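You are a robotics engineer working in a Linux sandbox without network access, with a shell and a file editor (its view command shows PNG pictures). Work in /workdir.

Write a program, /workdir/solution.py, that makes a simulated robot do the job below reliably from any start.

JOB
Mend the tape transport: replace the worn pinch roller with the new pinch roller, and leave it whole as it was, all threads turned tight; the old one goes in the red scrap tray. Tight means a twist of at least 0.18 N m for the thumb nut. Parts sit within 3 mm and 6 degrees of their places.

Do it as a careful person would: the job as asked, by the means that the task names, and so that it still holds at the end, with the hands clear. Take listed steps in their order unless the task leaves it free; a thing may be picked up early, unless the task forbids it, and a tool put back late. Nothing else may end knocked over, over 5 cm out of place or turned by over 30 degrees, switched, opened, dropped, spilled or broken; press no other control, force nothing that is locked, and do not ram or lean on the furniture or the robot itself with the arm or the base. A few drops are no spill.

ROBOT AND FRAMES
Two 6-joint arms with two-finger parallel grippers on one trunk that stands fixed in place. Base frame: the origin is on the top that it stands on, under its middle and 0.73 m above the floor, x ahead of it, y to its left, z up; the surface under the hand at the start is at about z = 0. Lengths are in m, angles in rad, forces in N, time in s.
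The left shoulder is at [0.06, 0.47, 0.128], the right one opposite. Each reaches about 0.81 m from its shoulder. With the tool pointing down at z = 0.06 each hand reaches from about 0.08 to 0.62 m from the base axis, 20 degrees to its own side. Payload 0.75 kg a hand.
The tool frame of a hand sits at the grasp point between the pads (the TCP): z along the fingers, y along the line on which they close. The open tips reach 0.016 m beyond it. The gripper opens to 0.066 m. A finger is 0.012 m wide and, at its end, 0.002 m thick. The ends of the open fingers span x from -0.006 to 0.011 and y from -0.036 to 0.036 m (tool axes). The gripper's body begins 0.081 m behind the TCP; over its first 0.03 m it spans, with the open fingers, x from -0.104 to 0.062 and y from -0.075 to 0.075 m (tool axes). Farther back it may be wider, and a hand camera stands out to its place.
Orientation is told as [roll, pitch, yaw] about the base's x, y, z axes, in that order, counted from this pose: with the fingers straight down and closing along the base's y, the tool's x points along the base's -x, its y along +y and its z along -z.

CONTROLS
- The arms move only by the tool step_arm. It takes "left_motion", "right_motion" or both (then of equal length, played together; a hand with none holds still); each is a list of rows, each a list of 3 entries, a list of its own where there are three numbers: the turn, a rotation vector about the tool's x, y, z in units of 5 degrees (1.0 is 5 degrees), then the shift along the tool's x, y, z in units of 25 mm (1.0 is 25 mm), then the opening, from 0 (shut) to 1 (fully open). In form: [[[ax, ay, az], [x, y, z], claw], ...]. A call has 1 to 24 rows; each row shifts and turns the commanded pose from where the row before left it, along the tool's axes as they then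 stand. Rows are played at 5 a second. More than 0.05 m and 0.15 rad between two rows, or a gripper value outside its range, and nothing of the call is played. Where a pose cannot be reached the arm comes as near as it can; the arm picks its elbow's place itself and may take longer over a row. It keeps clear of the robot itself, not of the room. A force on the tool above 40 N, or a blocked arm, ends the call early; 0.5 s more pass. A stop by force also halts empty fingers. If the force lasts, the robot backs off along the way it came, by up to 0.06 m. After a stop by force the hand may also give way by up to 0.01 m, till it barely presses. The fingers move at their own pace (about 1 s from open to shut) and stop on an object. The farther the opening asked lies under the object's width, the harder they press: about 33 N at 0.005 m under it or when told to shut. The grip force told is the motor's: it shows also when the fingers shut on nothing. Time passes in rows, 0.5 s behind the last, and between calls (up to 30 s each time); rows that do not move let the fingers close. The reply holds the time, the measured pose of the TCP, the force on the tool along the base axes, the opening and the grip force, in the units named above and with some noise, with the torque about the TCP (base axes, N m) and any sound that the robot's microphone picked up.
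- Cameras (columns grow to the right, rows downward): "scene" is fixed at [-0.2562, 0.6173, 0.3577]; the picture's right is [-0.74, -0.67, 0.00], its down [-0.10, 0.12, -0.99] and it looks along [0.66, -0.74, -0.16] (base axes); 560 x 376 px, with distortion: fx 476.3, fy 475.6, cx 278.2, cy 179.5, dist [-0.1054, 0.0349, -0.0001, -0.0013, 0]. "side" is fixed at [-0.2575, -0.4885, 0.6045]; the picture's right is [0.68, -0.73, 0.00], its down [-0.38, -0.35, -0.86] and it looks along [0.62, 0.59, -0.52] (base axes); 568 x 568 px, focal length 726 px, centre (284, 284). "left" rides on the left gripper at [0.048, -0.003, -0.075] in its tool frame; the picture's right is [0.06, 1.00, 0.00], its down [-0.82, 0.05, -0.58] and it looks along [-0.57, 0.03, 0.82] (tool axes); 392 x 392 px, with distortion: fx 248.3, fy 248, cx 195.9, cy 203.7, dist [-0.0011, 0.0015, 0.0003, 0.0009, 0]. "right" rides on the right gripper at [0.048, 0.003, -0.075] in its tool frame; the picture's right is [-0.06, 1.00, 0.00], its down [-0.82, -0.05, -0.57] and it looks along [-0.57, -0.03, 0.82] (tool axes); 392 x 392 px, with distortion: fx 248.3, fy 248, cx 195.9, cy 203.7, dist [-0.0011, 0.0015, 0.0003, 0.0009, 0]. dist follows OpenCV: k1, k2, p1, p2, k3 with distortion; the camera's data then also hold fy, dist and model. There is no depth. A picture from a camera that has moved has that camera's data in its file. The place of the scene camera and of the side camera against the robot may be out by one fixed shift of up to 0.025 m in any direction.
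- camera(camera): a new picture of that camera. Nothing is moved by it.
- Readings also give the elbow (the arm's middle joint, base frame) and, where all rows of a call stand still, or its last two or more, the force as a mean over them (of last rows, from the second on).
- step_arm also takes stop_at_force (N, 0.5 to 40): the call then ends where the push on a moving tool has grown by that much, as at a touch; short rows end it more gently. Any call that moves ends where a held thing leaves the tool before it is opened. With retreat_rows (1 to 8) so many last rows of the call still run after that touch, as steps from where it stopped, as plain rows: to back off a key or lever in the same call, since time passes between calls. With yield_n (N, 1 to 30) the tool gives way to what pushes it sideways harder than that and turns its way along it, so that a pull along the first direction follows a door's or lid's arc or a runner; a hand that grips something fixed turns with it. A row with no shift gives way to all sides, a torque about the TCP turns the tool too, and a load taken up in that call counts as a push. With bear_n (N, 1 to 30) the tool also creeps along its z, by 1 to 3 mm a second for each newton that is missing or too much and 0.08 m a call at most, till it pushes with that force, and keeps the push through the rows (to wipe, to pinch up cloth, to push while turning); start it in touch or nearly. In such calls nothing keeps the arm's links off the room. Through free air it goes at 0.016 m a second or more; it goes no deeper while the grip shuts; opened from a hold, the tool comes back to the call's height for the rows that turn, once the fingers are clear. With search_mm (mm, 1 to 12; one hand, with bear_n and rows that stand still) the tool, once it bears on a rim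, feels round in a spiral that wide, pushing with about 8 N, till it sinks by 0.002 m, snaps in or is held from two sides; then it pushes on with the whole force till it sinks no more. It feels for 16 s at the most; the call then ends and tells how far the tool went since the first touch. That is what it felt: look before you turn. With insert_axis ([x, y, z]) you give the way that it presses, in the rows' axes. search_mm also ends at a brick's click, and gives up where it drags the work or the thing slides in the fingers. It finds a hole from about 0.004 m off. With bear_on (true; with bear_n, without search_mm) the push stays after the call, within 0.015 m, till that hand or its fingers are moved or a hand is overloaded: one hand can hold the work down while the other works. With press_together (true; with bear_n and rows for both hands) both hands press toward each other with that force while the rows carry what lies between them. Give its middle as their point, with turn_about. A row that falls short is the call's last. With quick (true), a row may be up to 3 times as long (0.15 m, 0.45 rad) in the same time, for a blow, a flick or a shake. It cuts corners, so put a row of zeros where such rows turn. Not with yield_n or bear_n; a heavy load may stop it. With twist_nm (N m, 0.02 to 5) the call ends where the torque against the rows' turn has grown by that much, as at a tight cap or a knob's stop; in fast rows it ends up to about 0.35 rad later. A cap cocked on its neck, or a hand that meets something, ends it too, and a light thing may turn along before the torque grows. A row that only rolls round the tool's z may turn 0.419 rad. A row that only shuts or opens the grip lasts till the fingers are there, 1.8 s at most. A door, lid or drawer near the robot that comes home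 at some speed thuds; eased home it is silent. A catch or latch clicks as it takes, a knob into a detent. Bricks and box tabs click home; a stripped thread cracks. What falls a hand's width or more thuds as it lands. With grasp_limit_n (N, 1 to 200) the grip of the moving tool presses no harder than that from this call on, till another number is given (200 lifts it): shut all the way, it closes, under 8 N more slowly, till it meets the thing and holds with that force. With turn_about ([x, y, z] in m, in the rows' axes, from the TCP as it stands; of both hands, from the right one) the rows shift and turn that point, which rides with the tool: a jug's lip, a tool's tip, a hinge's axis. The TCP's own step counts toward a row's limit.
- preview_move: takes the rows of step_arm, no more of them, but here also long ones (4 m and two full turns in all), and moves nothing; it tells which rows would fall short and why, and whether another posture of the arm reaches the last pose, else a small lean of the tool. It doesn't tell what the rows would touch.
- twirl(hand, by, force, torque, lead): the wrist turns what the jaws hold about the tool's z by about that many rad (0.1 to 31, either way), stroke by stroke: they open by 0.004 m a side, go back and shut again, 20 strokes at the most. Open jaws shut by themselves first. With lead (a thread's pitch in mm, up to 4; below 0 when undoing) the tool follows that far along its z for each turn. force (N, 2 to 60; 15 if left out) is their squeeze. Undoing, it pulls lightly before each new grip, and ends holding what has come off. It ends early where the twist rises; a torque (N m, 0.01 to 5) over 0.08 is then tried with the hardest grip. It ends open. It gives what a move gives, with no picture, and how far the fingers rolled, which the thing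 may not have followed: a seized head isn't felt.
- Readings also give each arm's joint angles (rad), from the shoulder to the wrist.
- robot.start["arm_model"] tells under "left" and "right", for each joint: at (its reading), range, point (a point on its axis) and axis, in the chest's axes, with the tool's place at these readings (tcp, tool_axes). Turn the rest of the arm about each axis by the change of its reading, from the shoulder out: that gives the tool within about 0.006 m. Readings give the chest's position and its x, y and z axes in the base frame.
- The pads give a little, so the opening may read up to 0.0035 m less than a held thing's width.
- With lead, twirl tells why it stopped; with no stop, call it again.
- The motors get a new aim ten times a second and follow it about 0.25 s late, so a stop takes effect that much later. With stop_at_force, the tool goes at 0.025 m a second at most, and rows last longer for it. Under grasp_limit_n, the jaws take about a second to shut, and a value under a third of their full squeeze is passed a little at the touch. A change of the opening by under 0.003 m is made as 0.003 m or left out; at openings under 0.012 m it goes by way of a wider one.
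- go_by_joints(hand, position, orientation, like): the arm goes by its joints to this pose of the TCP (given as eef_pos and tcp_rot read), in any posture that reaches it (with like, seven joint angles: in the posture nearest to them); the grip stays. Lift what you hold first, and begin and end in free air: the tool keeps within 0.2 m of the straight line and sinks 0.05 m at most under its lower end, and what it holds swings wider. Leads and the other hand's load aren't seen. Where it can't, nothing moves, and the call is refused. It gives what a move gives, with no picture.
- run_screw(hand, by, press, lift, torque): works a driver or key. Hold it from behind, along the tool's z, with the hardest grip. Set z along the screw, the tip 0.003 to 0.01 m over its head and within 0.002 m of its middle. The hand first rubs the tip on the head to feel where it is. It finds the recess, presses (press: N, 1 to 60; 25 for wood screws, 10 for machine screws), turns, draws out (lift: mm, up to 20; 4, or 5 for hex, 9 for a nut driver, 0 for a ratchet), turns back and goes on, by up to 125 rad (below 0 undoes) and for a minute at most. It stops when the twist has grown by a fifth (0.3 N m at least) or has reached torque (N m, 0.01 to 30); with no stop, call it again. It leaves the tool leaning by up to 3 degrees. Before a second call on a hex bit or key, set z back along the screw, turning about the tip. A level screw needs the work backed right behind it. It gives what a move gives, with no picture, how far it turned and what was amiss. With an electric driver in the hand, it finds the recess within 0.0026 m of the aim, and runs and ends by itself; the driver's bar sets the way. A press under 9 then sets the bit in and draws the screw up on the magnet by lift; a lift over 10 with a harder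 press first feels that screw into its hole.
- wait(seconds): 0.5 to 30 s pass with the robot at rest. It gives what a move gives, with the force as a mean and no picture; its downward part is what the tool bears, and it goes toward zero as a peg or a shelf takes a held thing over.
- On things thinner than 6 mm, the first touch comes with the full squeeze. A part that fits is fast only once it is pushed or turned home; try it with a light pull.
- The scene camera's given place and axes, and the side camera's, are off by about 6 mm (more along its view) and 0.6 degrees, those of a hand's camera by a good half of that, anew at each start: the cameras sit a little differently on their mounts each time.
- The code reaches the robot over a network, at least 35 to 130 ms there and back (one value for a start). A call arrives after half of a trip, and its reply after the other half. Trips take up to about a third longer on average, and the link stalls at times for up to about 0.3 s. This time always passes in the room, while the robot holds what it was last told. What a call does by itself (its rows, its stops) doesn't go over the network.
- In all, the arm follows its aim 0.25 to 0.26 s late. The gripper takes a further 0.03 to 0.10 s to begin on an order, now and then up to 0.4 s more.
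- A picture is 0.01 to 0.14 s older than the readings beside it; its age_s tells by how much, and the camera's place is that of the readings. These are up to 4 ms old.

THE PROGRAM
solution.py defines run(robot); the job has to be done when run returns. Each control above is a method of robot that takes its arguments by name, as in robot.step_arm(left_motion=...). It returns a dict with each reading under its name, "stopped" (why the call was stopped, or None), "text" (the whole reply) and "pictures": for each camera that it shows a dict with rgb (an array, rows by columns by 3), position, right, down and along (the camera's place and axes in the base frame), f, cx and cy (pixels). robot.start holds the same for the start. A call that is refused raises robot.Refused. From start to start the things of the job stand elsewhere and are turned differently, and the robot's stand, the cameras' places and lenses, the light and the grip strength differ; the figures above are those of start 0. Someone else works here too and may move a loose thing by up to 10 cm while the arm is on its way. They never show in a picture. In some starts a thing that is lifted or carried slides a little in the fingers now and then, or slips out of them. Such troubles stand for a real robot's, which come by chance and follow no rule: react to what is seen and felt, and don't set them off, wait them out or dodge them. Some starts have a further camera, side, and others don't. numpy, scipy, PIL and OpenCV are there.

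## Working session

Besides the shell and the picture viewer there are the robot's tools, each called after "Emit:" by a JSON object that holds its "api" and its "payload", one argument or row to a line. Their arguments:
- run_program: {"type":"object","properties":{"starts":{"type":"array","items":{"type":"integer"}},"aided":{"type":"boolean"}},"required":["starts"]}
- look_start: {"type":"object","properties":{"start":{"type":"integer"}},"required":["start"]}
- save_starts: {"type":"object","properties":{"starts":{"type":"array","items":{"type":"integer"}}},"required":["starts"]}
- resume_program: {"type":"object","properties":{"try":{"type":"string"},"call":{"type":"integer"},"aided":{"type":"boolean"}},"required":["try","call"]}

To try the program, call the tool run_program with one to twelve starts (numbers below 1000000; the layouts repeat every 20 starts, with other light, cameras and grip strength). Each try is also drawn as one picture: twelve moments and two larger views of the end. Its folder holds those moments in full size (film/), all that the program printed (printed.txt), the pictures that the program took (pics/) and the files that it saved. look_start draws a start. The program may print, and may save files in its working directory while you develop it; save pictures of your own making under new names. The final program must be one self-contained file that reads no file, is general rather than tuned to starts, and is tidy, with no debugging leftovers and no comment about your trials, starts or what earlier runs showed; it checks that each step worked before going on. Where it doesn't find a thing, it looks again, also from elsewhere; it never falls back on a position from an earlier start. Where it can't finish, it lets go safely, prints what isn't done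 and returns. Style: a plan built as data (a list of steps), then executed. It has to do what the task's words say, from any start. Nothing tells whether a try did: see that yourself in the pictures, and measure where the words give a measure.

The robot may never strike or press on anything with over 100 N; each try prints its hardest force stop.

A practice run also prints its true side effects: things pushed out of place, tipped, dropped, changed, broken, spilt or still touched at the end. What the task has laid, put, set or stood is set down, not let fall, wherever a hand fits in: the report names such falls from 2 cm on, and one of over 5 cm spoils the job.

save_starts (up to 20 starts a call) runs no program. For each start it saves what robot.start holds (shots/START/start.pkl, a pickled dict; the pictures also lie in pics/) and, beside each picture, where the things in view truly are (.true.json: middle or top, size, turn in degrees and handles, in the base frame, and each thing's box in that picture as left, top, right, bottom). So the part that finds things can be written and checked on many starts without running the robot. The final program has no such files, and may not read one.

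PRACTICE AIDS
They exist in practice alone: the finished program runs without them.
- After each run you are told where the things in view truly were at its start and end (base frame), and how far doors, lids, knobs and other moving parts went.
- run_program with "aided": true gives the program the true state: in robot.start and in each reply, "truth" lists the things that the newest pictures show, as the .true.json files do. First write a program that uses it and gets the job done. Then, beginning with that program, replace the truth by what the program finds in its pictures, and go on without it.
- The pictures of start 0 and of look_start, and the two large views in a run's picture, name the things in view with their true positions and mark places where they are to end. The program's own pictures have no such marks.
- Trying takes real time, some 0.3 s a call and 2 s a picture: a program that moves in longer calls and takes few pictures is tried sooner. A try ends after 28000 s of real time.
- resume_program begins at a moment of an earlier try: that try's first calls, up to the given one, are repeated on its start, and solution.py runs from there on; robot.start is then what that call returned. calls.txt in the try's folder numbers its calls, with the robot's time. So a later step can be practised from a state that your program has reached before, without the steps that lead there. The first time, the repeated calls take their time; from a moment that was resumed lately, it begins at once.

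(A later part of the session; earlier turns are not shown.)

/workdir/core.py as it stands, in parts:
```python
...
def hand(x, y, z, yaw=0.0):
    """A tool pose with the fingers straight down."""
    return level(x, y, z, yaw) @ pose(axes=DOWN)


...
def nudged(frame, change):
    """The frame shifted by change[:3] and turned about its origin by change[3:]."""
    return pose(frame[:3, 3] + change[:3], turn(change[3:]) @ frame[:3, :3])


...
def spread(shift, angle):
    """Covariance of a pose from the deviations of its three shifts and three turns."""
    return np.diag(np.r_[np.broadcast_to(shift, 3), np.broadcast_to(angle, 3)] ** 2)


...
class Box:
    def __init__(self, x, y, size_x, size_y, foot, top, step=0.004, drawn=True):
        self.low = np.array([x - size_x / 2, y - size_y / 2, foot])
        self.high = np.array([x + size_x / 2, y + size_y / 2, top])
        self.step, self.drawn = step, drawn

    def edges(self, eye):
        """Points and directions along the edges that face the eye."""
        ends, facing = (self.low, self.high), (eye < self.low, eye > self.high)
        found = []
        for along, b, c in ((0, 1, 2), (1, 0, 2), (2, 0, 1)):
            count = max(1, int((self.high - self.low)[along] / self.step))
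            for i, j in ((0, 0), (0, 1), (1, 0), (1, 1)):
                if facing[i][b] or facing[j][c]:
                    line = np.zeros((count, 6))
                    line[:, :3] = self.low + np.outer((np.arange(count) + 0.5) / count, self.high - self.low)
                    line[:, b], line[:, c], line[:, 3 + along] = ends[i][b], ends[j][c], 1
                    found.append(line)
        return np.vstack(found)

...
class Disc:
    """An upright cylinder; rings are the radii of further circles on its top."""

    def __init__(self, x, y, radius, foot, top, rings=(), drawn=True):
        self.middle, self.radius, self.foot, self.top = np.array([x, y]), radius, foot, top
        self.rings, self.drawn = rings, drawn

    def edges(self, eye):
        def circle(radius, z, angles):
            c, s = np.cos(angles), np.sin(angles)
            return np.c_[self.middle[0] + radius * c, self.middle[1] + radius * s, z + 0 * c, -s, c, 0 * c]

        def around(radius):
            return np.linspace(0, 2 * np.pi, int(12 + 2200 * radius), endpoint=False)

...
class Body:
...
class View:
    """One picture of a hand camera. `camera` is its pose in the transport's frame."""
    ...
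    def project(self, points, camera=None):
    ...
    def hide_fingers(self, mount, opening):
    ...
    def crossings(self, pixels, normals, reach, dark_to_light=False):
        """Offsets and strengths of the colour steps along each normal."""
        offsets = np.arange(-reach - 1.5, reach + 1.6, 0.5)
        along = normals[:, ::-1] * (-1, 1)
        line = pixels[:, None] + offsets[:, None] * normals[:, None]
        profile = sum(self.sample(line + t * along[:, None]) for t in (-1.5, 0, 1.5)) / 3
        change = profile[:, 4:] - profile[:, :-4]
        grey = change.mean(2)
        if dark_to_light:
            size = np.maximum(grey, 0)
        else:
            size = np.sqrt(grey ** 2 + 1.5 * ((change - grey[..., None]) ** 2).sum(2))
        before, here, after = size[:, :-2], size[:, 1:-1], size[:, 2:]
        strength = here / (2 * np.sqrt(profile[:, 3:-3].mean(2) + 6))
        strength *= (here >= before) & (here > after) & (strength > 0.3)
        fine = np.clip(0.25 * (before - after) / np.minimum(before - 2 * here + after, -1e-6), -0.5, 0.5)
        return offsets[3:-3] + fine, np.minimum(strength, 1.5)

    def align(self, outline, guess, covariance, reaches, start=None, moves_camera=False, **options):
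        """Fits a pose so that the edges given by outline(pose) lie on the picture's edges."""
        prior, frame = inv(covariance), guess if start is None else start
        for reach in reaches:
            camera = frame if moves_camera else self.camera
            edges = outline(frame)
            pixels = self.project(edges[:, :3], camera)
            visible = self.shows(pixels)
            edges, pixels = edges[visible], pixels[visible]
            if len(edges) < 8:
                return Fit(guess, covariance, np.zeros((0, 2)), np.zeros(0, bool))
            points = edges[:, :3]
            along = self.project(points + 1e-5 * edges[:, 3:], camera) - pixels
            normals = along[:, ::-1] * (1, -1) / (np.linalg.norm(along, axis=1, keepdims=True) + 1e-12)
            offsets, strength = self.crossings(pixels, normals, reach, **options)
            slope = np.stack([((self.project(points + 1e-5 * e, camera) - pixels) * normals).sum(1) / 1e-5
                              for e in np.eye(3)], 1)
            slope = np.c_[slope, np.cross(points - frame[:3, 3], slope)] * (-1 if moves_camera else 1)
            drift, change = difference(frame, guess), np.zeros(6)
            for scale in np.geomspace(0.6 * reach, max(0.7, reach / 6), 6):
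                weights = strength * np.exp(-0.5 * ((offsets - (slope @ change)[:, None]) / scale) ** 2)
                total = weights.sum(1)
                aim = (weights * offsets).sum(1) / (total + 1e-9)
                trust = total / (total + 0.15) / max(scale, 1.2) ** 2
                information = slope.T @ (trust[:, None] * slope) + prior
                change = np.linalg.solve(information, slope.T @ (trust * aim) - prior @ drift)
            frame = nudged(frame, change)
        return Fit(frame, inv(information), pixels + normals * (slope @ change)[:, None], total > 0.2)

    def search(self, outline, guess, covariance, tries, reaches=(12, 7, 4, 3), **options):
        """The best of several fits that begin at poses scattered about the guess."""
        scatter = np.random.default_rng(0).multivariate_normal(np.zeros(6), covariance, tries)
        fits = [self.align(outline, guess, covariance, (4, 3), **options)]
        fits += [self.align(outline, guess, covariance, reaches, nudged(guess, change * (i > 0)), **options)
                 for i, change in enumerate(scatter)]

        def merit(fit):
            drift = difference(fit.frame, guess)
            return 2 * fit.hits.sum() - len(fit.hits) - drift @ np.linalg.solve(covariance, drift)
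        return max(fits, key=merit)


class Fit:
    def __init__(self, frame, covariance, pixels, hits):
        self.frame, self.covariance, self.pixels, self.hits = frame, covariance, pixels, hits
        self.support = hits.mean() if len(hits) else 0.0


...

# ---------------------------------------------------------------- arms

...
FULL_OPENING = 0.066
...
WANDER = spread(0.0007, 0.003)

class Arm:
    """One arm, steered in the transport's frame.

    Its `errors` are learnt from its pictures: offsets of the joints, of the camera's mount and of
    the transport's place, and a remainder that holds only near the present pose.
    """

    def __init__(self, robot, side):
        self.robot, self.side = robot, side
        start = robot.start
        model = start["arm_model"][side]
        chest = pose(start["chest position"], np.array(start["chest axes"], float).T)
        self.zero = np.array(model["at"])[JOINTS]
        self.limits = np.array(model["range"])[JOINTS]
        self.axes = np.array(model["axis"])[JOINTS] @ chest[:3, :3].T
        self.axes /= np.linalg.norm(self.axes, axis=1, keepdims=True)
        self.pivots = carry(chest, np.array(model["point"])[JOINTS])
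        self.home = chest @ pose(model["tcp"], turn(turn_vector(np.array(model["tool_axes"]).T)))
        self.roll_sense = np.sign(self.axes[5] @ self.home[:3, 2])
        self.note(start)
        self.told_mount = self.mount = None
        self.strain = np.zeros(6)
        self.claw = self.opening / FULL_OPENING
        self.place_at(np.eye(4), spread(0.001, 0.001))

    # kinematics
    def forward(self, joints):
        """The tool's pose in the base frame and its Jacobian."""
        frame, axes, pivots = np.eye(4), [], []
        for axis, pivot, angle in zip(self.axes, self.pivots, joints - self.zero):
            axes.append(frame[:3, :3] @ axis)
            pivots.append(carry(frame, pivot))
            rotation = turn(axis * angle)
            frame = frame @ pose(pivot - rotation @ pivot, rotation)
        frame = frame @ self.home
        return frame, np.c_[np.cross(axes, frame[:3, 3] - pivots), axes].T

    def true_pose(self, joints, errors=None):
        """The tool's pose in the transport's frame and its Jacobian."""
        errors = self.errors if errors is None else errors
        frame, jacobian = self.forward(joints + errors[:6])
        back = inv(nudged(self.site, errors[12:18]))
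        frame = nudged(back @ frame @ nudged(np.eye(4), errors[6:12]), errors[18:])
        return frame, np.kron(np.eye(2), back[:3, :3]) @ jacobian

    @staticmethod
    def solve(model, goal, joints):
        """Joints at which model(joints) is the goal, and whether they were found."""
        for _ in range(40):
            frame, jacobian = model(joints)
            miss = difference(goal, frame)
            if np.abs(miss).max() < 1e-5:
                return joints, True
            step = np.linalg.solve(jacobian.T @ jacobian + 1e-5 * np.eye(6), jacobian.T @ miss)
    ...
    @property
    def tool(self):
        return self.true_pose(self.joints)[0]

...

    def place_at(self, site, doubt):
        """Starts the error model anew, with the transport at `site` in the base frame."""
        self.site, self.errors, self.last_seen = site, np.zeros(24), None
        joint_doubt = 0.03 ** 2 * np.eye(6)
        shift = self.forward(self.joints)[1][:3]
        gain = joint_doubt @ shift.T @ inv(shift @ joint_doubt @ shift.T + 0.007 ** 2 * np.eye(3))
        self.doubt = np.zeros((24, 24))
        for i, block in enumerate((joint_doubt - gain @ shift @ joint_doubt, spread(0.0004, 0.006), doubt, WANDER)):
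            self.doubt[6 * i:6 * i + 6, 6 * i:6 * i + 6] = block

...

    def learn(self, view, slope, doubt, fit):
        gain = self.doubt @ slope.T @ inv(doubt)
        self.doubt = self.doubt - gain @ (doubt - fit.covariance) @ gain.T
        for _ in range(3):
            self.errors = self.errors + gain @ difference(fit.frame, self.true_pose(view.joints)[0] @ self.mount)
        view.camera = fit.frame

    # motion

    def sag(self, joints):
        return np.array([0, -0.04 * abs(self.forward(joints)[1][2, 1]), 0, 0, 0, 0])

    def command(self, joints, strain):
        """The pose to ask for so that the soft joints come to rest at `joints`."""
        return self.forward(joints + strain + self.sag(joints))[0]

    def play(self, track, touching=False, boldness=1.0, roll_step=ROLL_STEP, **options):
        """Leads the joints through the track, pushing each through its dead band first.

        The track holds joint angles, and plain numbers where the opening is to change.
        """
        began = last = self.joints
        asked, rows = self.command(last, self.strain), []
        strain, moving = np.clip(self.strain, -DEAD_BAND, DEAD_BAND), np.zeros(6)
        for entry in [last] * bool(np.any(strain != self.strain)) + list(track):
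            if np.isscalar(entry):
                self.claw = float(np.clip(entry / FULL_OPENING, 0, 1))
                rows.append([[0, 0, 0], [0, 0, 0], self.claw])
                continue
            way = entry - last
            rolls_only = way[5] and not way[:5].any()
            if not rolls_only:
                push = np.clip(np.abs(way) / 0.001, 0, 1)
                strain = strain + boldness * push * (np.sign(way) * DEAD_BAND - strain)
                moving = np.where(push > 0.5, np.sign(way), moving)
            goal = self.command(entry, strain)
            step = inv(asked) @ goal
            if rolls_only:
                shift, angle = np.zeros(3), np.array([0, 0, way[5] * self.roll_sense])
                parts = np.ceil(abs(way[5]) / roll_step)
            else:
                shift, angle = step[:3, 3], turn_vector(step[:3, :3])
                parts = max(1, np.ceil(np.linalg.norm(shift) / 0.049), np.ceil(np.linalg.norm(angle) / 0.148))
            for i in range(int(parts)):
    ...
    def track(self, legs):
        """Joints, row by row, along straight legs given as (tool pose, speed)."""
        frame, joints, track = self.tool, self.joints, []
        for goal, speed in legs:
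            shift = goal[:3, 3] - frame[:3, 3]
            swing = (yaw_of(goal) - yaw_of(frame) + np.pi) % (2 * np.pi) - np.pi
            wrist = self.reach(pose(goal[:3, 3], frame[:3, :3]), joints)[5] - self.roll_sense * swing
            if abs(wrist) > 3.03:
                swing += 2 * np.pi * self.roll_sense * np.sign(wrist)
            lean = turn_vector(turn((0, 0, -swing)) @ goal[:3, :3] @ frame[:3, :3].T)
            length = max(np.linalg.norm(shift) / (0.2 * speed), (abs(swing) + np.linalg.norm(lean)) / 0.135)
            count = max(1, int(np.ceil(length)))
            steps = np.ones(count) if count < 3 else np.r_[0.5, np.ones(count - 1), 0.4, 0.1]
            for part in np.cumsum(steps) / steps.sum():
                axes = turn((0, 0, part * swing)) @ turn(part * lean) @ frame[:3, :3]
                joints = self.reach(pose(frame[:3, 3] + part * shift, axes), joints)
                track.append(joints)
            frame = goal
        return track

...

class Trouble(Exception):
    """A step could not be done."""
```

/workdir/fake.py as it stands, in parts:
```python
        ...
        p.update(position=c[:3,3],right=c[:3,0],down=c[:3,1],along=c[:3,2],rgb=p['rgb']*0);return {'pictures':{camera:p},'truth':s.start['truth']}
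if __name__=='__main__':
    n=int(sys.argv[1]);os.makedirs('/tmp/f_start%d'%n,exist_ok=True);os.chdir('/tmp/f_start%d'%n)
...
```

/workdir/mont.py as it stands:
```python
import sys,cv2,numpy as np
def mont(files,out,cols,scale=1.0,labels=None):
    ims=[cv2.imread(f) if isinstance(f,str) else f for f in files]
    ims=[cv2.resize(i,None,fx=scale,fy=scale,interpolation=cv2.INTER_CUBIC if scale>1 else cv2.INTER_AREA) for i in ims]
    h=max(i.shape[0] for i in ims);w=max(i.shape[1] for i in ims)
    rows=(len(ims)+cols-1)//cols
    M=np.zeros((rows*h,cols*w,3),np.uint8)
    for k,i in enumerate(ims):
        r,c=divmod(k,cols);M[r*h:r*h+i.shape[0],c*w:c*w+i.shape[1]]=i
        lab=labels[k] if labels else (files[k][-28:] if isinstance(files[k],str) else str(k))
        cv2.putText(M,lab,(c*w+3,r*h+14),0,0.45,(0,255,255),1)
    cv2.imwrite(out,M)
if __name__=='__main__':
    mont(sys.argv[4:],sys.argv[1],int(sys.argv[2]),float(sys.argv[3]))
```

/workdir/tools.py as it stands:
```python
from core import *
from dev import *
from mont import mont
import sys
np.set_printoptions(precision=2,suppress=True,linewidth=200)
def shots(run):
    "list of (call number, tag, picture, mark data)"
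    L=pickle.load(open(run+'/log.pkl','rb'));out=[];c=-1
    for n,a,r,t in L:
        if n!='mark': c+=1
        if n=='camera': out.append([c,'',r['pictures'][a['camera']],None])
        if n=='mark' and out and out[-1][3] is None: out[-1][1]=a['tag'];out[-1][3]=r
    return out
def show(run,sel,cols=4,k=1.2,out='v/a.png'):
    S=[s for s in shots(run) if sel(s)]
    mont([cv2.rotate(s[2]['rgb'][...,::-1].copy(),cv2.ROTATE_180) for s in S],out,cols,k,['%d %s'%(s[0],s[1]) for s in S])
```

```bash
cd /workdir; sed -n '/nutL test/,$p' runs/006_start5/log.txt | grep -v "look nutL\|back miss" | cut -c1-250 | head -90
```

```text
c56 t89 test miss [ 0.7 -0.5  0.4] -> [ 0.  -0.5  1.5 -2.2 -3.5  3.1]
c57 t91 PECK nutL (0, 0) [-0.3 -0.3 -3.1 -0.3  2.  -0. ] ([2.2, 0.9, 16.9], -0.02, None)
c58 t91 [([0.327, 0.274, 0.124], -66.0, 0), ([0.334, 0.11, 0.118], -88.0, 0)]
c59 t95 start -2.5227709302077237 -2.8752367971728305 ([0.0, 2.3, 6.7], 0.04, None)
c60 t95 [([0.327, 0.274, 0.123], -37.0, 0), ([0.334, 0.11, 0.118], -88.0, 0)]
c61 t96 pull 1.1344458533759927 ([-5.8, 2.8, -24.6], -0.07, None)
c67 t106 stroke 0 1.2 z0 0.0 xy [ 0.4 -0.1] 0.0196 0.0 1.163 ([-0.3, 1.1, 1.2], -0.04, 'stopped in row 6 (left hand): the torque grew by the amount asked; the commanded pose is now the measured one') 21
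c68 t106 [([0.328, 0.276, 0.123], -93.0, 0), ([0.334, 0.112, 0.118], -88.0, 0)]
c68 t106 t: 106.5
left_eef_pos: [0.3167, 0.2684, 0.1409]
left_tcp_rot: [-0.005, 0.017, 0.515]
left_contact_force: [-0.3, 1.1, 1.2]
left_torque: [0.3, 0.22, -0.04]
left_gripper_width: 0.0196
left_grip_force: 0.0
left_joint angles: [0.654, -0.063, 0.0, 1.941, 0.019, 1.265, 1.164]
left_elbow: [0.092, 0.4451, 0.4309]
right_eef_pos: [0.2872, -0.069, 0.1933]
right_tcp_rot: [-0.012, 0.004, 0.0]
right_contact_force: [-1.0, -2.4, -1.2]
right_torque: [0.18, -0.09, 0.01]
right_gripper_width: 0.066
right_grip_force: 0.1
right_joint angles: [1.058, 0.367, 0.0, 1.183, -0.002, 1.604, 1.056]
right_elbow: [0.1399, -0.328, 0.3871]
left joints allow a turn about the tool's z of: [4.189, -1.745]
chest position: [0.0, -0.0001, 0.1279]
chest axes: [[1.0, -0.0001, 0.0], [0.0001, 1.0, 0.0], [0.0, 0.0, 1.0]]
stopped in row 6 (left hand): the torque grew by the amount asked; the commanded pose is now the measured one
c73 t115 stroke 1 2.12 z0 1.5 xy [-0.2 -0. ] 0.0267 8.5 -2.89 ([-2.3, 3.5, 0.2], 0.03, None) 37
c74 t115 [([0.328, 0.276, 0.122], -66.0, 0), ([0.334, 0.112, 0.118], -88.0, 0)]
c81 t127 stroke 2 3.04 z0 -1.2 xy [ 0.1 -1. ] 0.0267 9.0 -2.891 ([6.0, -4.1, -0.4], 0.01, None) 34
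c82 t127 [([0.328, 0.276, 0.121], -37.0, 0), ([0.334, 0.112, 0.118], -88.0, 0)]
c88 t139 stroke 3 3.96 z0 -1.2 xy [0.3 0.2] 0.0267 8.0 -2.888 ([-1.9, 1.1, 1.4], 0.04, None) 37
c89 t139 [([0.328, 0.276, 0.12], -7.0, 0), ([0.334, 0.112, 0.118], -88.0, 0)]
c94 t150 stroke 4 4.88 z0 0.4 xy [-0.5  0. ] 0.0267 8.4 -2.891 ([4.8, -4.3, 0.0], 0.06, None) 28
c95 t150 [([0.328, 0.276, 0.119], 23.0, 0), ([0.334, 0.112, 0.118], -88.0, 0)]
c101 t162 stroke 5 5.8 z0 -0.4 xy [0.2 0.4] 0.0267 9.5 -2.893 ([-4.0, 4.1, 0.3], 0.09, None) 37
c102 t162 [([0.328, 0.276, 0.118], 53.0, 0), ([0.334, 0.112, 0.118], -88.0, 0)]
c109 t173 stroke 6 6.24 z0 -1.2 xy [0.3 0.3] 0.0271 9.5 0.118 ([-2.2, 1.6, 0.5], -0.2, 'stopped in row 10 (left hand): the torque grew by the amount asked; the commanded pose is now the measured one') 22
c110 t173 [([0.328, 0.276, 0.118], -85.0, 0), ([0.334, 0.112, 0.118], -88.0, 0)]
c110 t173 t: 172.8
left_eef_pos: [0.3249, 0.278, 0.1333]
left_tcp_rot: [0.007, -0.003, -0.515]
left_contact_force: [-2.2, 1.6, 0.5]
left_torque: [-0.16, -0.34, -0.2]
left_gripper_width: 0.0271
left_grip_force: 9.5
left_joint angles: [0.632, -0.054, 0.0, 1.958, -0.009, 1.237, 0.119]
left_elbow: [0.095, 0.445, 0.431]
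right_eef_pos: [0.287, -0.069, 0.1936]
right_tcp_rot: [-0.012, 0.004, 0.0]
right_contact_force: [0.7, 0.7, -0.2]
right_torque: [0.03, 0.03, 0.06]
right_gripper_width: 0.066
right_grip_force: 0.0
right_joint angles: [1.058, 0.368, 0.0, 1.182, -0.002, 1.606, 1.056]
right_elbow: [0.1399, -0.328, 0.3871]
left joints allow a turn about the tool's z of: [3.142, -2.793]
chest position: [0.0, -0.0001, 0.1279]
chest axes: [[1.0, 0.0, 0.0], [0.0, 1.0, 0.0], [0.0, 0.0, 1.0]]
stopped in row 10 (left hand): the torque grew by the amount asked; the commanded pose is now the measured one
c117 t183 stroke 7 6.66 z0 1.4 xy [-0.5  0.3] 0.0269 8.8 0.249 ([-2.3, 1.9, 3.1], -0.2, 'stopped in row 8 (left hand): the torque grew by the amount asked; the commanded pose is now the measured one') 27
c118 t183 [([0.328, 0.276, 0.118], -85.0, 0), ([0.334, 0.112, 0.118], -88.0, 0)]
c118 t183 t: 182.6
left_eef_pos: [0.3248, 0.2775, 0.1353]
left_tcp_rot: [0.0, 0.005, -0.377]
left_contact_force: [-2.3, 1.9, 3.1]
left_torque: [-0.09, -0.21, -0.2]
left_gripper_width: 0.0269
left_grip_force: 8.8
left_joint angles: [0.628, -0.051, 0.0, 1.946, 0.0, 1.251, 0.251]
left_elbow: [0.096, 0.444, 0.4311]
right_eef_pos: [0.287, -0.069, 0.1935]
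right_tcp_rot: [-0.012, 0.004, 0.0]
right_contact_force: [-0.8, 0.1, -0.4]
right_torque: [-0.03, 0.0, 0.01]
right_gripper_width: 0.066
right_grip_force: 0.1
right_joint angles: [1.058, 0.368, 0.0, 1.182, -0.002, 1.606, 1.056]
right_elbow: [0.1399, -0.328, 0.3871]
left joints allow a turn about the tool's z of: [3.316, -2.793]
chest position: [0.0, -0.0001, 0.1279]
chest axes: [[1.0, 0.0, 0.0], [0.0, 1.0, 0.0], [0.0, 0.0, 1.0]]
stopped in row 8 (left hand): the torque grew by the amount asked; the commanded pose is now the measured one
c125 t192 stroke 8 6.97 z0 -0.5 xy [-0.2  0.2] 0.0212 0.0 0.962 ([0.9, -0.4, 0.7], -0.03, 'stopped in row 8 (left hand): the torque grew by the amount asked; the commanded pose is now the measured one') 24
c126 t192 [([0.336, 0.278, 0.118], -88.0, 0), ([0.335, 0.114, 0.118], -90.0, 0)]
c126 t192 t: 192.2
left_eef_pos: [0.3198, 0.2724, 0.1316]
left_tcp_rot: [0.002, 0.008, 0.318]
```

```bash
cd /workdir
cat > rect.py <<'E'
from tools import *
def rect(pic,cam,z,x0,x1,y0,y1,s=4000):
    v=View(pic);v.camera=cam
    X,Y=np.meshgrid(np.arange(x1,x0,-1/s),np.arange(y1,y0,-1/s),indexing='ij')
    uv=v.project(np.stack([X,Y,0*X+z],-1)).astype(np.float32)
    im=cv2.remap(pic['rgb'][...,::-1].copy(),uv[...,0],uv[...,1],cv2.INTER_CUBIC)
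    im=np.clip(255*(im/255.)**.7,0,255).astype(np.uint8)
    for x in np.arange(np.ceil(x0*100),x1*100):
        r=int((x1-x/100)*s);cv2.line(im,(0,r),(8,r),(0,255,255));cv2.putText(im,'%d'%(x*10),(10,r+4),0,.35,(0,255,255))
        for y in np.arange(np.ceil(y0*100),y1*100): cv2.circle(im,(int((y1-y/100)*s),r),1,(0,255,255),-1)
    for y in np.arange(np.ceil(y0*100),y1*100): cv2.putText(im,'%d'%(y*10),(int((y1-y/100)*s)-8,12),0,.35,(0,255,255))
    return im
if __name__=='__main__':
    S=shots('runs/010_start0');S6=shots('runs/006_start0')
    deck=Body('deck',[Box(0,0,.15,.24,.009,.045,.006)]+[Disc(0,y,.011,.077,.081) for y in(.082,-.082)])
    ims=[]
    for s in (S[0],[s for s in S6 if s[0]==198][0]):
        v=View(s[2]);v.hide_fingers(s[3]['mount'],s[3]['opening'])
        f=v.search(lambda C:deck.edges(C[:3,3]),s[3]['camera'],spread(.003,.015),10,moves_camera=True);print(f.support)
        ims.append(rect(s[2],f.frame,.046,-.08,.08,-.125,.125))
    mont(ims,'v/a.png',1,1,['',''])
E
python3 rect.py
```

```text
0.9005847953216374
0.9329268292682927
```

View /workdir/v/a.png

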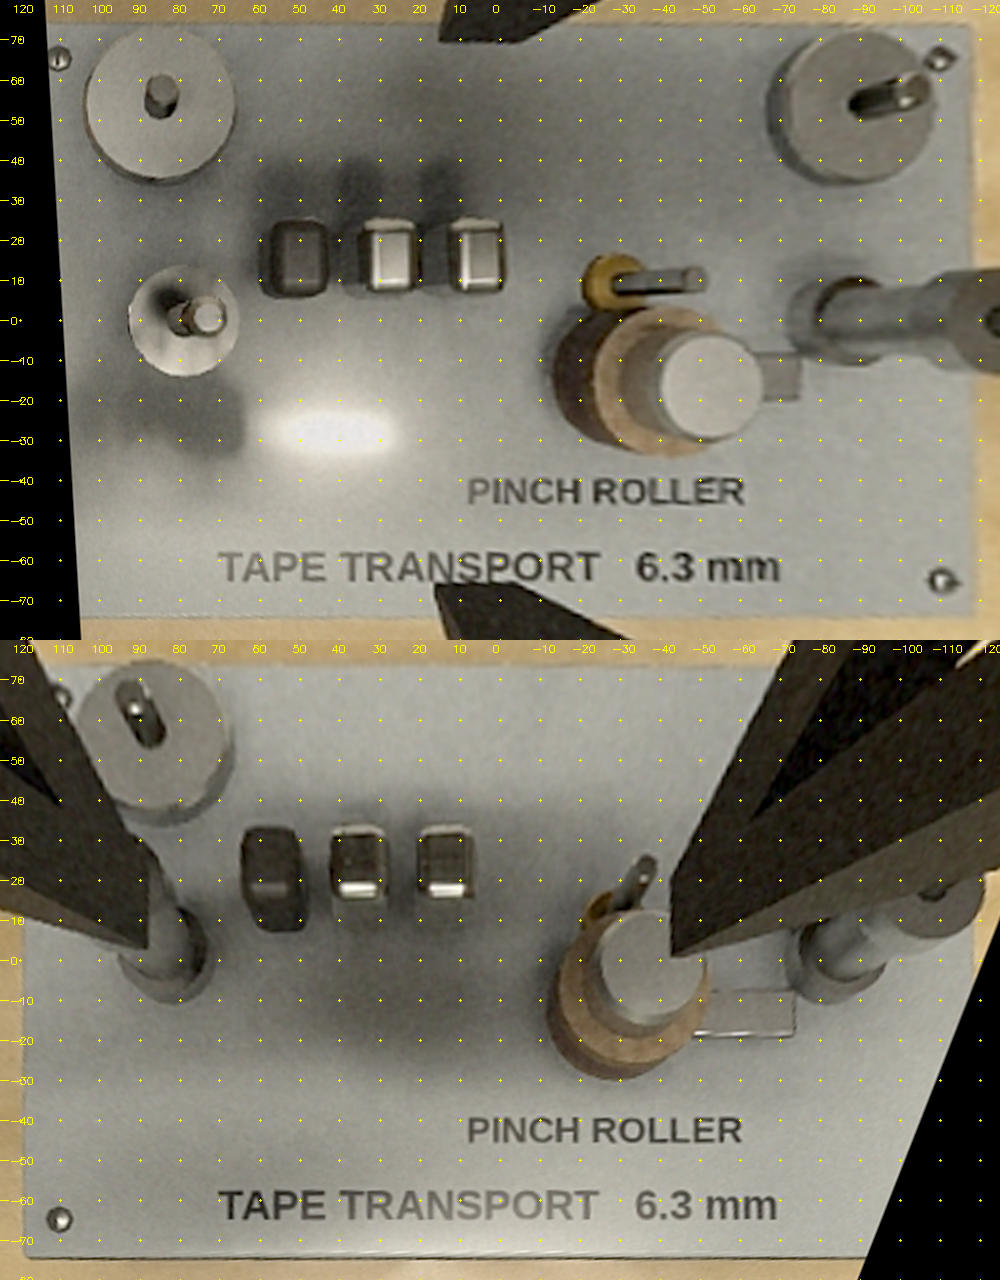

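```bash
mkdir -p /workdir/src && cd /workdir && cat > src/a_geometry.py <<'E'
"""Replaces the pinch roller of a tape transport, guided by the two hand cameras.

The transport, its parts and the board are models of boxes and discs, fitted to the edges in the
pictures. The same fits correct the arms' readings. The job itself is the list PLAN at the end.
"""

import cv2
import numpy as np
from scipy.ndimage import maximum_filter
from scipy.signal import fftconvolve
from scipy.spatial.transform import Rotation


class Trouble(Exception):
    """A step did not work."""


# ---------------------------------------------------------------- poses

DOWN = np.diag([-1.0, 1.0, -1.0])
TURN = 2 * np.pi
inv = np.linalg.inv
norm = np.linalg.norm


def turn(vector):
    return cv2.Rodrigues(np.asarray(vector, float))[0]


def turn_vector(matrix):
    return Rotation.from_matrix(matrix).as_rotvec()


def pose(position=(0, 0, 0), axes=np.eye(3)):
    result = np.eye(4)
    result[:3, :3], result[:3, 3] = axes, position
    return result


def level(x, y, z, yaw=0.0):
    return pose((x, y, z), turn((0, 0, yaw)))


def hand(x, y, z, yaw=0.0):
    """A tool pose with the fingers straight down."""
    return level(x, y, z, yaw) @ pose(axes=DOWN)


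def yaw_of(frame):
    return np.arctan2(-frame[0, 1], frame[1, 1])


def tilt_of(frame):
    return np.arccos(min(1.0, abs(frame[2, 2])))


def wrapped(angle):
    return (angle + np.pi) % TURN - np.pi


def nudged(frame, change):
    """The frame shifted by change[:3] and turned about its origin by change[3:]."""
    return pose(frame[:3, 3] + change[:3], turn(change[3:]) @ frame[:3, :3])


def raised(frame, height):
    return pose(frame[:3, 3] + (0, 0, height), frame[:3, :3])


def difference(goal, frame):
    return np.r_[goal[:3, 3] - frame[:3, 3], turn_vector(goal[:3, :3] @ frame[:3, :3].T)]


def carry(frame, points):
    return np.asarray(points) @ frame[:3, :3].T + frame[:3, 3]


def spread(shift, angle, frame=np.eye(4)):
    """Covariance of a pose from the deviations of its shifts and turns along the frame's axes."""
    axes = np.kron(np.eye(2), frame[:3, :3])
    return axes @ np.diag(np.r_[np.broadcast_to(shift, 3), np.broadcast_to(angle, 3)] ** 2) @ axes.T


# ---------------------------------------------------------------- shapes


class Box:
    def __init__(self, x, y, size_x, size_y, foot, top, step=0.005, drawn=True):
        self.low = np.array([x - size_x / 2, y - size_y / 2, foot])
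        self.high = np.array([x + size_x / 2, y + size_y / 2, top])
        self.middle, self.radius, self.top = np.array([x, y]), np.hypot(size_x, size_y) / 2, top
        self.step, self.drawn = step, drawn

    def edges(self, eye):
        """Points and directions along the edges that face the eye."""
        ends, facing = (self.low, self.high), (eye < self.low, eye > self.high)
        found = [np.zeros((0, 6))]
        for along, b, c in ((0, 1, 2), (1, 0, 2), (2, 0, 1)):
            count = max(1, int((self.high - self.low)[along] / self.step))
            for i, j in ((0, 0), (0, 1), (1, 0), (1, 1)):
                if facing[i][b] or facing[j][c]:
                    line = np.zeros((count, 6))
                    line[:, :3] = self.low + np.outer((np.arange(count) + 0.5) / count, self.high - self.low)
                    line[:, b], line[:, c], line[:, 3 + along] = ends[i][b], ends[j][c], 1
                    found.append(line)
        return np.vstack(found)

    def hides(self, eye, points):
        ray = points - eye + 1e-9
        a, b = (self.low - eye) / ray, (self.high - eye) / ray
        enter, leave = np.minimum(a, b).max(1), np.maximum(a, b).min(1)
        return (enter < leave) & (enter < 0.997) & (leave > 0)

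    def distance(self, points):
        return np.maximum(self.low - points, points - self.high).max(1)


class Disc:
    """An upright cylinder; rings are the radii of further circles on its top."""

    def __init__(self, x, y, radius, foot, top, rings=(), drawn=True):
        self.middle, self.radius, self.foot, self.top = np.array([x, y]), radius, foot, top
        self.rings, self.drawn = rings, drawn

    def edges(self, eye):
        def circle(radius, z, angles):
            c, s = np.cos(angles), np.sin(angles)
            return np.c_[self.middle[0] + radius * c, self.middle[1] + radius * s, z + 0 * c, -s, c, 0 * c]

        def around(radius):
            return np.linspace(0, TURN, int(6 + 2200 * radius), endpoint=False)

        found = [circle(radius, self.top, around(radius)) for radius in (self.radius, *self.rings)]
        away = eye[:2] - self.middle
        if norm(away) > 1.2 * self.radius and self.top - self.foot > 0.002:
            toward, half = np.arctan2(away[1], away[0]), np.arccos(self.radius / norm(away))
            angles = around(self.radius) - np.pi
            found.append(circle(self.radius, self.foot, toward + angles[np.abs(angles) < half]))
            for z in np.arange(self.foot + 0.002, self.top - 0.001, 0.003):
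                sides = circle(self.radius, z, toward + np.array([-half, half]))
                sides[:, 3:] = 0, 0, 1
                found.append(sides)
        return np.vstack(found)

    def hides(self, eye, points):
        ray, start = points - eye + 1e-9, eye[:2] - self.middle
        a, b = (ray[:, :2] ** 2).sum(1), ray[:, :2] @ start
        root = np.sqrt(np.maximum(b * b - a * (start @ start - (0.98 * self.radius) ** 2), 0))
        z0, z1 = (self.foot - eye[2]) / ray[:, 2], (self.top - eye[2]) / ray[:, 2]
        enter = np.maximum((-b - root) / a, np.minimum(z0, z1))
        leave = np.minimum((-b + root) / a, np.maximum(z0, z1))
        return (enter < leave) & (enter < 0.997) & (leave > 0)

    def distance(self, points):
        return np.max([norm(points[:, :2] - self.middle, axis=1) - self.radius,
                       self.foot - points[:, 2], points[:, 2] - self.top], 0)


class Body:
    """A rigid thing. It may ride on a carrier: the board, the deck or a hand."""

    def __init__(self, name, shapes):
        self.name, self.shapes = name, shapes
        self.radius, self.height = shapes[0].radius, max(shape.top for shape in shapes)
        self.carrier, self.local = None, np.eye(4)

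    @property
    def frame(self):
        return self.local if self.carrier is None else self.carrier.frame @ self.local

    def put(self, frame, carrier=None):
        self.carrier, self.local = carrier, frame if carrier is None else inv(carrier.frame) @ frame

    def edges(self, eye, frame):
        eye = carry(inv(frame), eye)
        found = np.vstack([shape.edges(eye) for shape in self.shapes if shape.drawn])
        return np.c_[carry(frame, found[:, :3]), found[:, 3:] @ frame[:3, :3].T]

    def hides(self, eye, points, frame):
        back = inv(frame)
        eye, points = carry(back, eye), carry(back, points)
        return np.any([shape.hides(eye, points) for shape in self.shapes], 0)

    def distance(self, points):
        points = carry(inv(self.frame), points)
        return np.min([shape.distance(points) for shape in self.shapes], 0)


E
cat > src/b_vision.py <<'E'
# ---------------------------------------------------------------- pictures

TIP = 0.0164
STILL = spread(1e-6, 1e-6)


class Fingers(Body):
    """The edges near both fingertips, each with the dark finger on its left."""

    def __init__(self, opening):
        super().__init__("fingers", [Disc(0, 0, 0, 0, 0)])
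        lines = []
        for side in (-1, 1):
            y = side * opening / 2
            for start, way, steps, sense in (
                    ((0.0086, y, TIP), (-1, 0, 0), np.linspace(0.002, 0.0075, 8), 1),
                    ((-0.00086, y, TIP), (-0.2255, side * 0.03, -1), np.linspace(0.002, 0.016, 10), 1),
                    ((0.0086, y + side * 0.0033, TIP), (0.253, side * 0.251, -1), np.linspace(0.002, 0.012, 10), -1)):
                lines.append(np.c_[start + np.outer(steps, way), np.tile(way, (len(steps), 1)) * -side * sense])
        self.lines = np.vstack(lines)

    def edges(self, eye, frame):
        return self.lines


class Fit:
    """Poses fitted to a picture: the camera's first, then one for each group of bodies."""

    def __init__(self, frames, covariance, surprise, pixels, hits, owners):
        self.frames, self.covariance = frames, covariance
        self.pixels, self.hits, self.owners = pixels, hits, owners
        self.support = hits.sum() / max(len(hits), 1)
        self.merit = 2 * hits.sum() - len(hits) - surprise


class View:
    """One picture of a hand camera, whose pose in the base frame is `camera`."""

    def __init__(self, picture):
        self.rgb = picture["rgb"]
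        self.image = cv2.GaussianBlur(self.rgb.astype(np.float32), (0, 0), 0.7)
        self.focal = np.array([picture["f"], picture.get("fy", picture["f"])])
        self.centre = np.array([picture["cx"], picture["cy"]])
        self.dist = np.array(picture.get("dist", np.zeros(5)), float)
        axes = np.array([picture["right"], picture["down"], picture["along"]]).T
        self.camera = pose(picture["position"], turn(turn_vector(axes)))
        self.free = np.ones(self.rgb.shape[:2], bool)

    def project(self, points, camera=None):
        seen = carry(inv(self.camera if camera is None else camera), points)
        x, y = (seen[..., i] / np.maximum(seen[..., 2], 1e-3) for i in (0, 1))
        k1, k2, p1, p2, k3 = self.dist
        r2 = np.minimum(x * x + y * y, 4)
        gain = 1 + r2 * (k1 + r2 * (k2 + r2 * k3))
        pixels = np.stack([x * gain + 2 * p1 * x * y + p2 * (r2 + 2 * x * x),
                           y * gain + 2 * p2 * x * y + p1 * (r2 + 2 * y * y)], -1)
        return np.clip(self.centre + self.focal * pixels, -3000, 3000)

    def shows(self, pixels):
        height, width = self.free.shape
        u, v = pixels[..., 0], pixels[..., 1]
        inside = (u > 2) & (v > 2) & (u < width - 3) & (v < height - 3)
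        return inside & self.free[np.where(inside, v, 0).astype(int), np.where(inside, u, 0).astype(int)]

    def sample(self, pixels):
        pixels = np.asarray(pixels, np.float32)
        return cv2.remap(self.image, pixels[..., 0], pixels[..., 1], cv2.INTER_LINEAR,
                         borderMode=cv2.BORDER_REPLICATE)

    def hide_fingers(self, mount, opening):
        covered = np.zeros(self.free.shape, np.uint8)
        finger = [(0.0095, 0, TIP), (-0.001, 0, TIP), (0.009, 0.002, TIP), (-0.001, 0.002, TIP),
                  (-0.021, 0.001, -0.06), (-0.021, 0.022, -0.06), (0.023, 0.002, -0.04), (0.023, 0.017, -0.04)]
        knuckle = [(x, y, z) for x, z in ((0.02, -0.034), (0.033, -0.044), (0.03, -0.052), (0.0, -0.06))
                   for y in (0.002, 0.03)]
        for side in (-1, 1):
            for corners in (finger, knuckle):
                outline = self.project((np.array(corners) + (0, opening / 2, 0)) * (1, side, 1), mount)
                cv2.fillConvexPoly(covered, cv2.convexHull(outline.astype(np.int32)), 1)
        self.free = cv2.dilate(covered, np.ones((7, 7))) == 0

    def crossings(self, pixels, normals, reach, dark_to_light=False):
        """Offsets and strengths of the colour steps along each normal."""
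        offsets = np.arange(-reach - 1.5, reach + 1.6, 0.5)
        along = normals[:, ::-1] * (-1, 1)
        line = pixels[:, None] + offsets[:, None] * normals[:, None]
        profile = sum(self.sample(line + t * along[:, None]) for t in (-1.5, 0, 1.5)) / 3
        change = profile[:, 4:] - profile[:, :-4]
        grey = change.mean(2)
        if dark_to_light:
            size = np.maximum(grey, 0)
        else:
            size = np.sqrt(grey ** 2 + 1.5 * ((change - grey[..., None]) ** 2).sum(2))
        before, here, after = size[:, :-2], size[:, 1:-1], size[:, 2:]
        strength = here / (2 * np.sqrt(profile[:, 3:-3].mean(2) + 6))
        strength *= (here >= before) & (here > after) & (strength > 0.3)
        fine = np.clip(0.25 * (before - after) / np.minimum(before - 2 * here + after, -1e-6), -0.5, 0.5)
        return offsets[3:-3] + fine, np.minimum(strength, 1.5)

    def outline(self, groups, others, frames):
        """The edges that the picture should show, and the number of the group that each belongs to."""
        eye = frames[0][:3, 3]
        placed = [(owner, body, frames[owner] @ inv(group[0].frame) @ body.frame)
                  for owner, group in enumerate(groups, 1) for body in group]
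        edges = [body.edges(eye, frame) for _, body, frame in placed]
        owners = np.repeat([owner for owner, _, _ in placed], [len(found) for found in edges])
        edges = np.vstack(edges)
        seen = self.shows(self.project(edges[:, :3], frames[0]))
        for _, body, frame in placed + [(0, body, body.frame) for body in others]:
            seen[seen] = ~body.hides(eye, edges[seen, :3], frame)
        return edges[seen], owners[seen]

    def align(self, groups, others, covariance, reaches, start=0.0, **options):
        """Shifts the camera and each group of bodies until their edges lie on the picture's."""
        def shifted():
            return [nudged(frame, change) for frame, change in zip(guess, drift.reshape(-1, 6))]

        guess = [self.camera] + [group[0].frame for group in groups]
        prior, drift = inv(covariance), np.zeros(len(covariance)) + start
        for reach in reaches:
            frames = shifted()
            edges, owners = self.outline(groups, others, frames)
            if len(edges) < 8:
                return Fit(guess, covariance, 0, np.zeros((0, 2)), np.zeros(0, bool), np.zeros(0, int))
            points = edges[:, :3]
            pixels = self.project(points, frames[0])
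            along = self.project(points + 1e-5 * edges[:, 3:], frames[0]) - pixels
            normals = along[:, ::-1] * (1, -1) / (norm(along, axis=1, keepdims=True) + 1e-12)
            offsets, strength = self.crossings(pixels, normals, reach, **options)
            pull = np.stack([((self.project(points + 1e-5 * e, frames[0]) - pixels) * normals).sum(1) / 1e-5
                             for e in np.eye(3)], 1)
            slope = np.hstack([np.c_[pull, np.cross(points - frame[:3, 3], pull)] * ((owners == i)[:, None] if i else -1)
                               for i, frame in enumerate(frames)])
            change = np.zeros(len(drift))
            for scale in np.geomspace(0.6 * reach, max(0.7, reach / 6), 6):
                weights = strength * np.exp(-0.5 * ((offsets - (slope @ change)[:, None]) / scale) ** 2)
                total = weights.sum(1)
                aim = (weights * offsets).sum(1) / (total + 1e-9)
                trust = total / (total + 0.15) / max(scale, 1.2) ** 2
                information = slope.T @ (trust[:, None] * slope) + prior
                change = np.linalg.solve(information, slope.T @ (trust * aim) - prior @ drift)
            drift = drift + change
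        return Fit(shifted(), inv(information), drift @ prior @ drift,
                   pixels + normals * (slope @ change)[:, None], total > 0.2, owners)

    def search(self, groups, others, covariance, tries, reaches=(12, 7, 4, 3), **options):
        """The best of several fits that begin at poses scattered about the guess."""
        scatter = np.random.default_rng(0).multivariate_normal(np.zeros(len(covariance)), covariance, tries)
        fits = [self.align(groups, others, covariance, (4, 3), **options)]
        fits += [self.align(groups, others, covariance, reaches, start * (i > 0), **options)
                 for i, start in enumerate(scatter)]
        return max(fits, key=lambda fit: fit.merit)

    def locate(self, body, others, doubt, tries=1, reaches=(7, 4, 3)):
        """Fits one body while the camera stays."""
        return self.search([[body]], [other for other in others if other is not body],
                           np.kron(np.diag([1, 0]), STILL) + np.kron(np.diag([0, 1]), doubt), tries, reaches)

    def edge_map(self, grid, height, blur):
        """The edges on a level plane, as complex numbers at twice their normals' angles."""
        pixels = self.project(np.dstack([grid, np.full(grid.shape[:2], height)]))
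        image = self.sample(pixels)
        change = np.gradient(image, axis=0) + 1j * np.gradient(image, axis=1)
        grey = change.mean(2)
        field = grey ** 2 + 1.5 * ((change - grey[..., None]) ** 2).sum(2)
        strength = np.clip(np.sqrt(np.abs(field) / (image.mean(2) + 6)) - 0.15, 0, 0.6)
        field *= strength * self.shows(pixels) / (np.abs(field) + 1e-9)
        return cv2.GaussianBlur(field.real, (0, 0), blur) + 1j * cv2.GaussianBlur(field.imag, (0, 0), blur)

    def sweep(self, faces, centre, span, yaws, cell, blur):
        """Places (x, y, yaw) near the centre where the top faces, as (shape, height), match; best first."""
        axis = np.arange(-span, span, cell)
        grid = np.stack(np.meshgrid(centre[0] + axis, centre[1] + axis, indexing="ij"), -1)
        scores = np.zeros((len(yaws), len(axis), len(axis)))
        for shape, height in faces:
            field, rim = self.edge_map(grid, height, blur), shape.edges(np.r_[shape.middle, 1.0])
            half = int(norm(rim[:, :2], axis=1).max() / cell) + 2
            for score, yaw in zip(scores, yaws):
                spots, ways = (np.exp(1j * yaw) * (rim[:, i] + 1j * rim[:, i + 1]) for i in (0, 3))
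                stencil = np.zeros((2 * half + 1, 2 * half + 1), complex)
                cells = [half - np.round(part / cell).astype(int) for part in (spots.real, spots.imag)]
                np.add.at(stencil, tuple(cells), -np.conj(ways) ** 2)
                score += fftconvolve(field, stencil, "same").real
        peaks = np.argwhere((scores == maximum_filter(scores, (3, 9, 9))) & (scores > 0.25 * scores.max()))
        peaks = peaks[np.argsort(-scores[tuple(peaks.T)])]
        return [(*grid[i, j], yaws[k]) for k, i, j in peaks[:40]]

    def colour(self, points, others):
        """Median colour of those points that can be seen, or None."""
        pixels = self.project(points)
        seen = self.shows(pixels)
        for body in others:
            seen &= ~body.hides(self.camera[:3, 3], points, body.frame)
        return np.median(self.sample(pixels[seen][None])[0], 0) if seen.sum() > 5 else None


E
python3 - <<'E'
s=open('/workdir/core.py').read()
i=s.index('# ---------------------------------------------------------------- arms')
open('/workdir/src/c_arm.py','w').write(s[i:s.index('class Trouble')])
E
cat > /tmp/ed.py <<'E'
import re
p='/workdir/src/c_arm.py';s=open(p).read()
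def rep(a,b,c=1):
    global s
    assert s.count(a)>=1,a
    s=s.replace(a,b)
def cut(a,b,new):
    global s
    i=s.index(a);j=s.index(b,i);s=s[:i]+new+s[j:]
cut('class Arm:','    def __init__','''class Arm:
    """One arm with soft joints, steered in the base frame.

    Its `errors` are learnt from its pictures: offsets of the joints, of the tool and of the arm's
    foot, and a remainder that holds only near the present pose.
    """

''')
rep('''        self.told_mount = self.mount = None
        self.strain = np.zeros(6)
        self.claw = self.opening / FULL_OPENING
        self.place_at(np.eye(4), spread(0.001, 0.001))
''','''        self.told_mount = self.mount = inv(self.told) @ View(start["pictures"][side]).camera
        self.errors, self.strain = np.zeros(24), np.zeros(6)
        self.claw = min(1.0, self.opening / FULL_OPENING)
''')
cut('    def true_pose','    @staticmethod','''    def true_pose(self, joints, errors=None):
        """The same with the errors allowed for."""
        errors = self.errors if errors is None else errors
        frame, jacobian = self.forward(joints + errors[:6])
        foot, tool = nudged(np.eye(4), errors[12:18]), nudged(np.eye(4), errors[6:12])
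        return nudged(foot @ frame @ tool, errors[18:]), jacobian

''')
rep('''"""The tool's pose in the base frame and its Jacobian."""''','''"""The tool's pose and its Jacobian, as the robot reckons them."""''')
rep('''    def tool(self):
        return''','''    def frame(self):
        return''')
rep('self.tool,','self.frame,')
cut('    def place_at','    # motion','''    def first_doubt(self):
        """Covariance of the errors before any picture."""
        joints = 0.03 ** 2 * np.eye(6)
        shift = self.forward(self.joints)[1][:3]
        gain = joints @ shift.T @ inv(shift @ joints @ shift.T + 0.007 ** 2 * np.eye(3))
        return block_diag(joints - gain @ shift @ joints, spread(0.0004, 0.006), spread(0.0015, 0.003), WANDER)

    def picture(self):
        view = View(self.robot.camera(camera=self.side)["pictures"][self.side])
        joints = self.solve(self.forward, view.camera @ inv(self.told_mount), self.joints)[0]
        self.joints, self.strain = joints, self.strain + self.joints - joints
        if self.mount is self.told_mount and self.opening > FULL_OPENING - 0.002:
            self.find_fingers(view)
        view.camera = self.frame @ self.mount
        view.hide_fingers(self.mount, self.opening)
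        return view

    def find_fingers(self, view):
        """Measures where the camera truly sits against the fingertips."""
        view.camera = self.told_mount
        fit = view.search([[Fingers(self.opening)]], [], block_diag(spread(0.003, 1e-5), STILL), 6, dark_to_light=True)
        if fit.support > 0.8:
            self.mount = fit.frames[0]

    def camera_slope(self):
        """How the camera's pose changes with each of the errors."""
        camera = self.frame @ self.mount
        return np.stack([difference(self.true_pose(self.joints, self.errors + 1e-5 * e)[0] @ self.mount, camera)
                         for e in np.eye(24)], 1) / 1e-5

''')
cut('    def sag','    def play','')
rep('self.command(last, self.strain)','self.forward(last + self.strain)[0]')
rep('self.command(entry, strain)','self.forward(entry + strain)[0]')
s=s.replace('np.linalg.norm','norm').replace('2 * np.pi','TURN')
rep('(yaw_of(goal) - yaw_of(frame) + np.pi) % (TURN) - np.pi','wrapped(yaw_of(goal) - yaw_of(frame))')
open(p,'w').write(s)
p='/workdir/src/a_geometry.py';s=open(p).read()
rep('from scipy.ndimage','from scipy.linalg import block_diag\nfrom scipy.ndimage');open(p,'w').write(s)
p='/workdir/src/b_vision.py';s=open(p).read()
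rep('''        return self.search([[body]], [other for other in others if other is not body],
                           np.kron(np.diag([1, 0]), STILL) + np.kron(np.diag([0, 1]), doubt), tries, reaches)''','''        others = [other for other in others if other is not body]
        return self.search([[body]], others, block_diag(STILL, doubt), tries, reaches)''');open(p,'w').write(s)
E
python3 /tmp/ed.py; grep -n "sag\|miss" runs/006_start0/log.txt | grep "over miss" | cut -c1-120 | head -30
```

```text
4:c7 t10 over miss [-0.4  1.3 -1.  -0.8 -1.3 10.3] None 0.04
6:c9 t11 hover miss [-0.2  1.  -0.4] -> [-0.   0.7  0.9 -3.9 -3.5 -4. ]
44:c58 t101 over miss [ 1.4  3.3  2.3 -2.1 -4.9  0.1] None 0.0261
49:c64 t111 over miss [-1.2 -1.7 -5.6  0.5  3.5 -1.2] None 0.0411
51:c66 t112 hover miss [-1.1  1.4 -6. ] -> [  0.2   0.1   3.  -20.8  -6.    1.7]
88:c106 t195 over miss [ 1.4  0.7  3.8  4.1 -2.7  4.9] None 0.0262
93:c112 t204 over miss [-1.5 -0.3  1.6 -6.7 -3.9  0.7] None 0.0659
95:c117 t207 hover miss [-4.7  1.   1.7] -> [  0.1  -0.1   0.5 -15.7  -5.1   4.3]
103:c126 t220 over miss [ 2.2  1.8 -1.3 13.6 -0.6 -7.2] None 0.055
108:c132 t229 over miss [-2.3 -1.2  0.6  1.9 -1.6 -7.1] None 0.0301
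110:c134 t231 over miss [ 0.9  0.7 -0.  -4.9  0.   1.9] None 0.0301
112:c136 t232 hover miss [ 0.8  1.  -0.3] -> [ 0.6  0.4  0.3 -5.2 -3.8  2.4]
120:c147 t245 over miss [ 0.3  1.3 -1.5  1.9  0.4  3.7] None 0.0168
125:c153 t254 over miss [ 0.7  1.8  1.  -9.1 -6.3  0.2] None 0.029
127:c155 t255 over miss [ 1.4  2.1  6.1 -7.2 -2.2  2.9] None 0.029
129:c157 t256 hover miss [1.5 2.9 6.3] -> [ 0.7  0.1  1.9 -0.9  0.4  2.6]
137:c168 t270 over miss [-1.4  2.1  0.9  2.9 -1.   1.2] None 0.0168
142:c174 t278 over miss [-1.9  2.2  0.  -1.9 -1.1 -2.1] None 0.0658
144:c176 t282 over miss [ 0.8  0.1 -1.9  2.   2.7 -5.3] None 0.0478
146:c180 t285 hover miss [ 1.1  0.9 -2.1] -> [ 0.6 -0.4  1.2 -5.3 -3.9  6.5]
154:c191 t300 over miss [ 0.2  2.7 -3.  15.   1.3  6. ] None 0.0074
159:c197 t309 over miss [ 0.4 -1.9  0.4 -0.1  0.1 -5. ] None 0.0659
161:c199 t312 over miss [-0.1  2.1 -0.1 -4.8 -0.5 -0.4] None 0.0659
163:c201 t317 over miss [-1.6 -0.9 -3.5  7.8  8.4  5.4] None 0.036
165:c202 t317 hover miss [ 0.6 -0.8 -3.3] -> [ 0.6 -0.8 -3.3 12.1  1.1  4.2]
```

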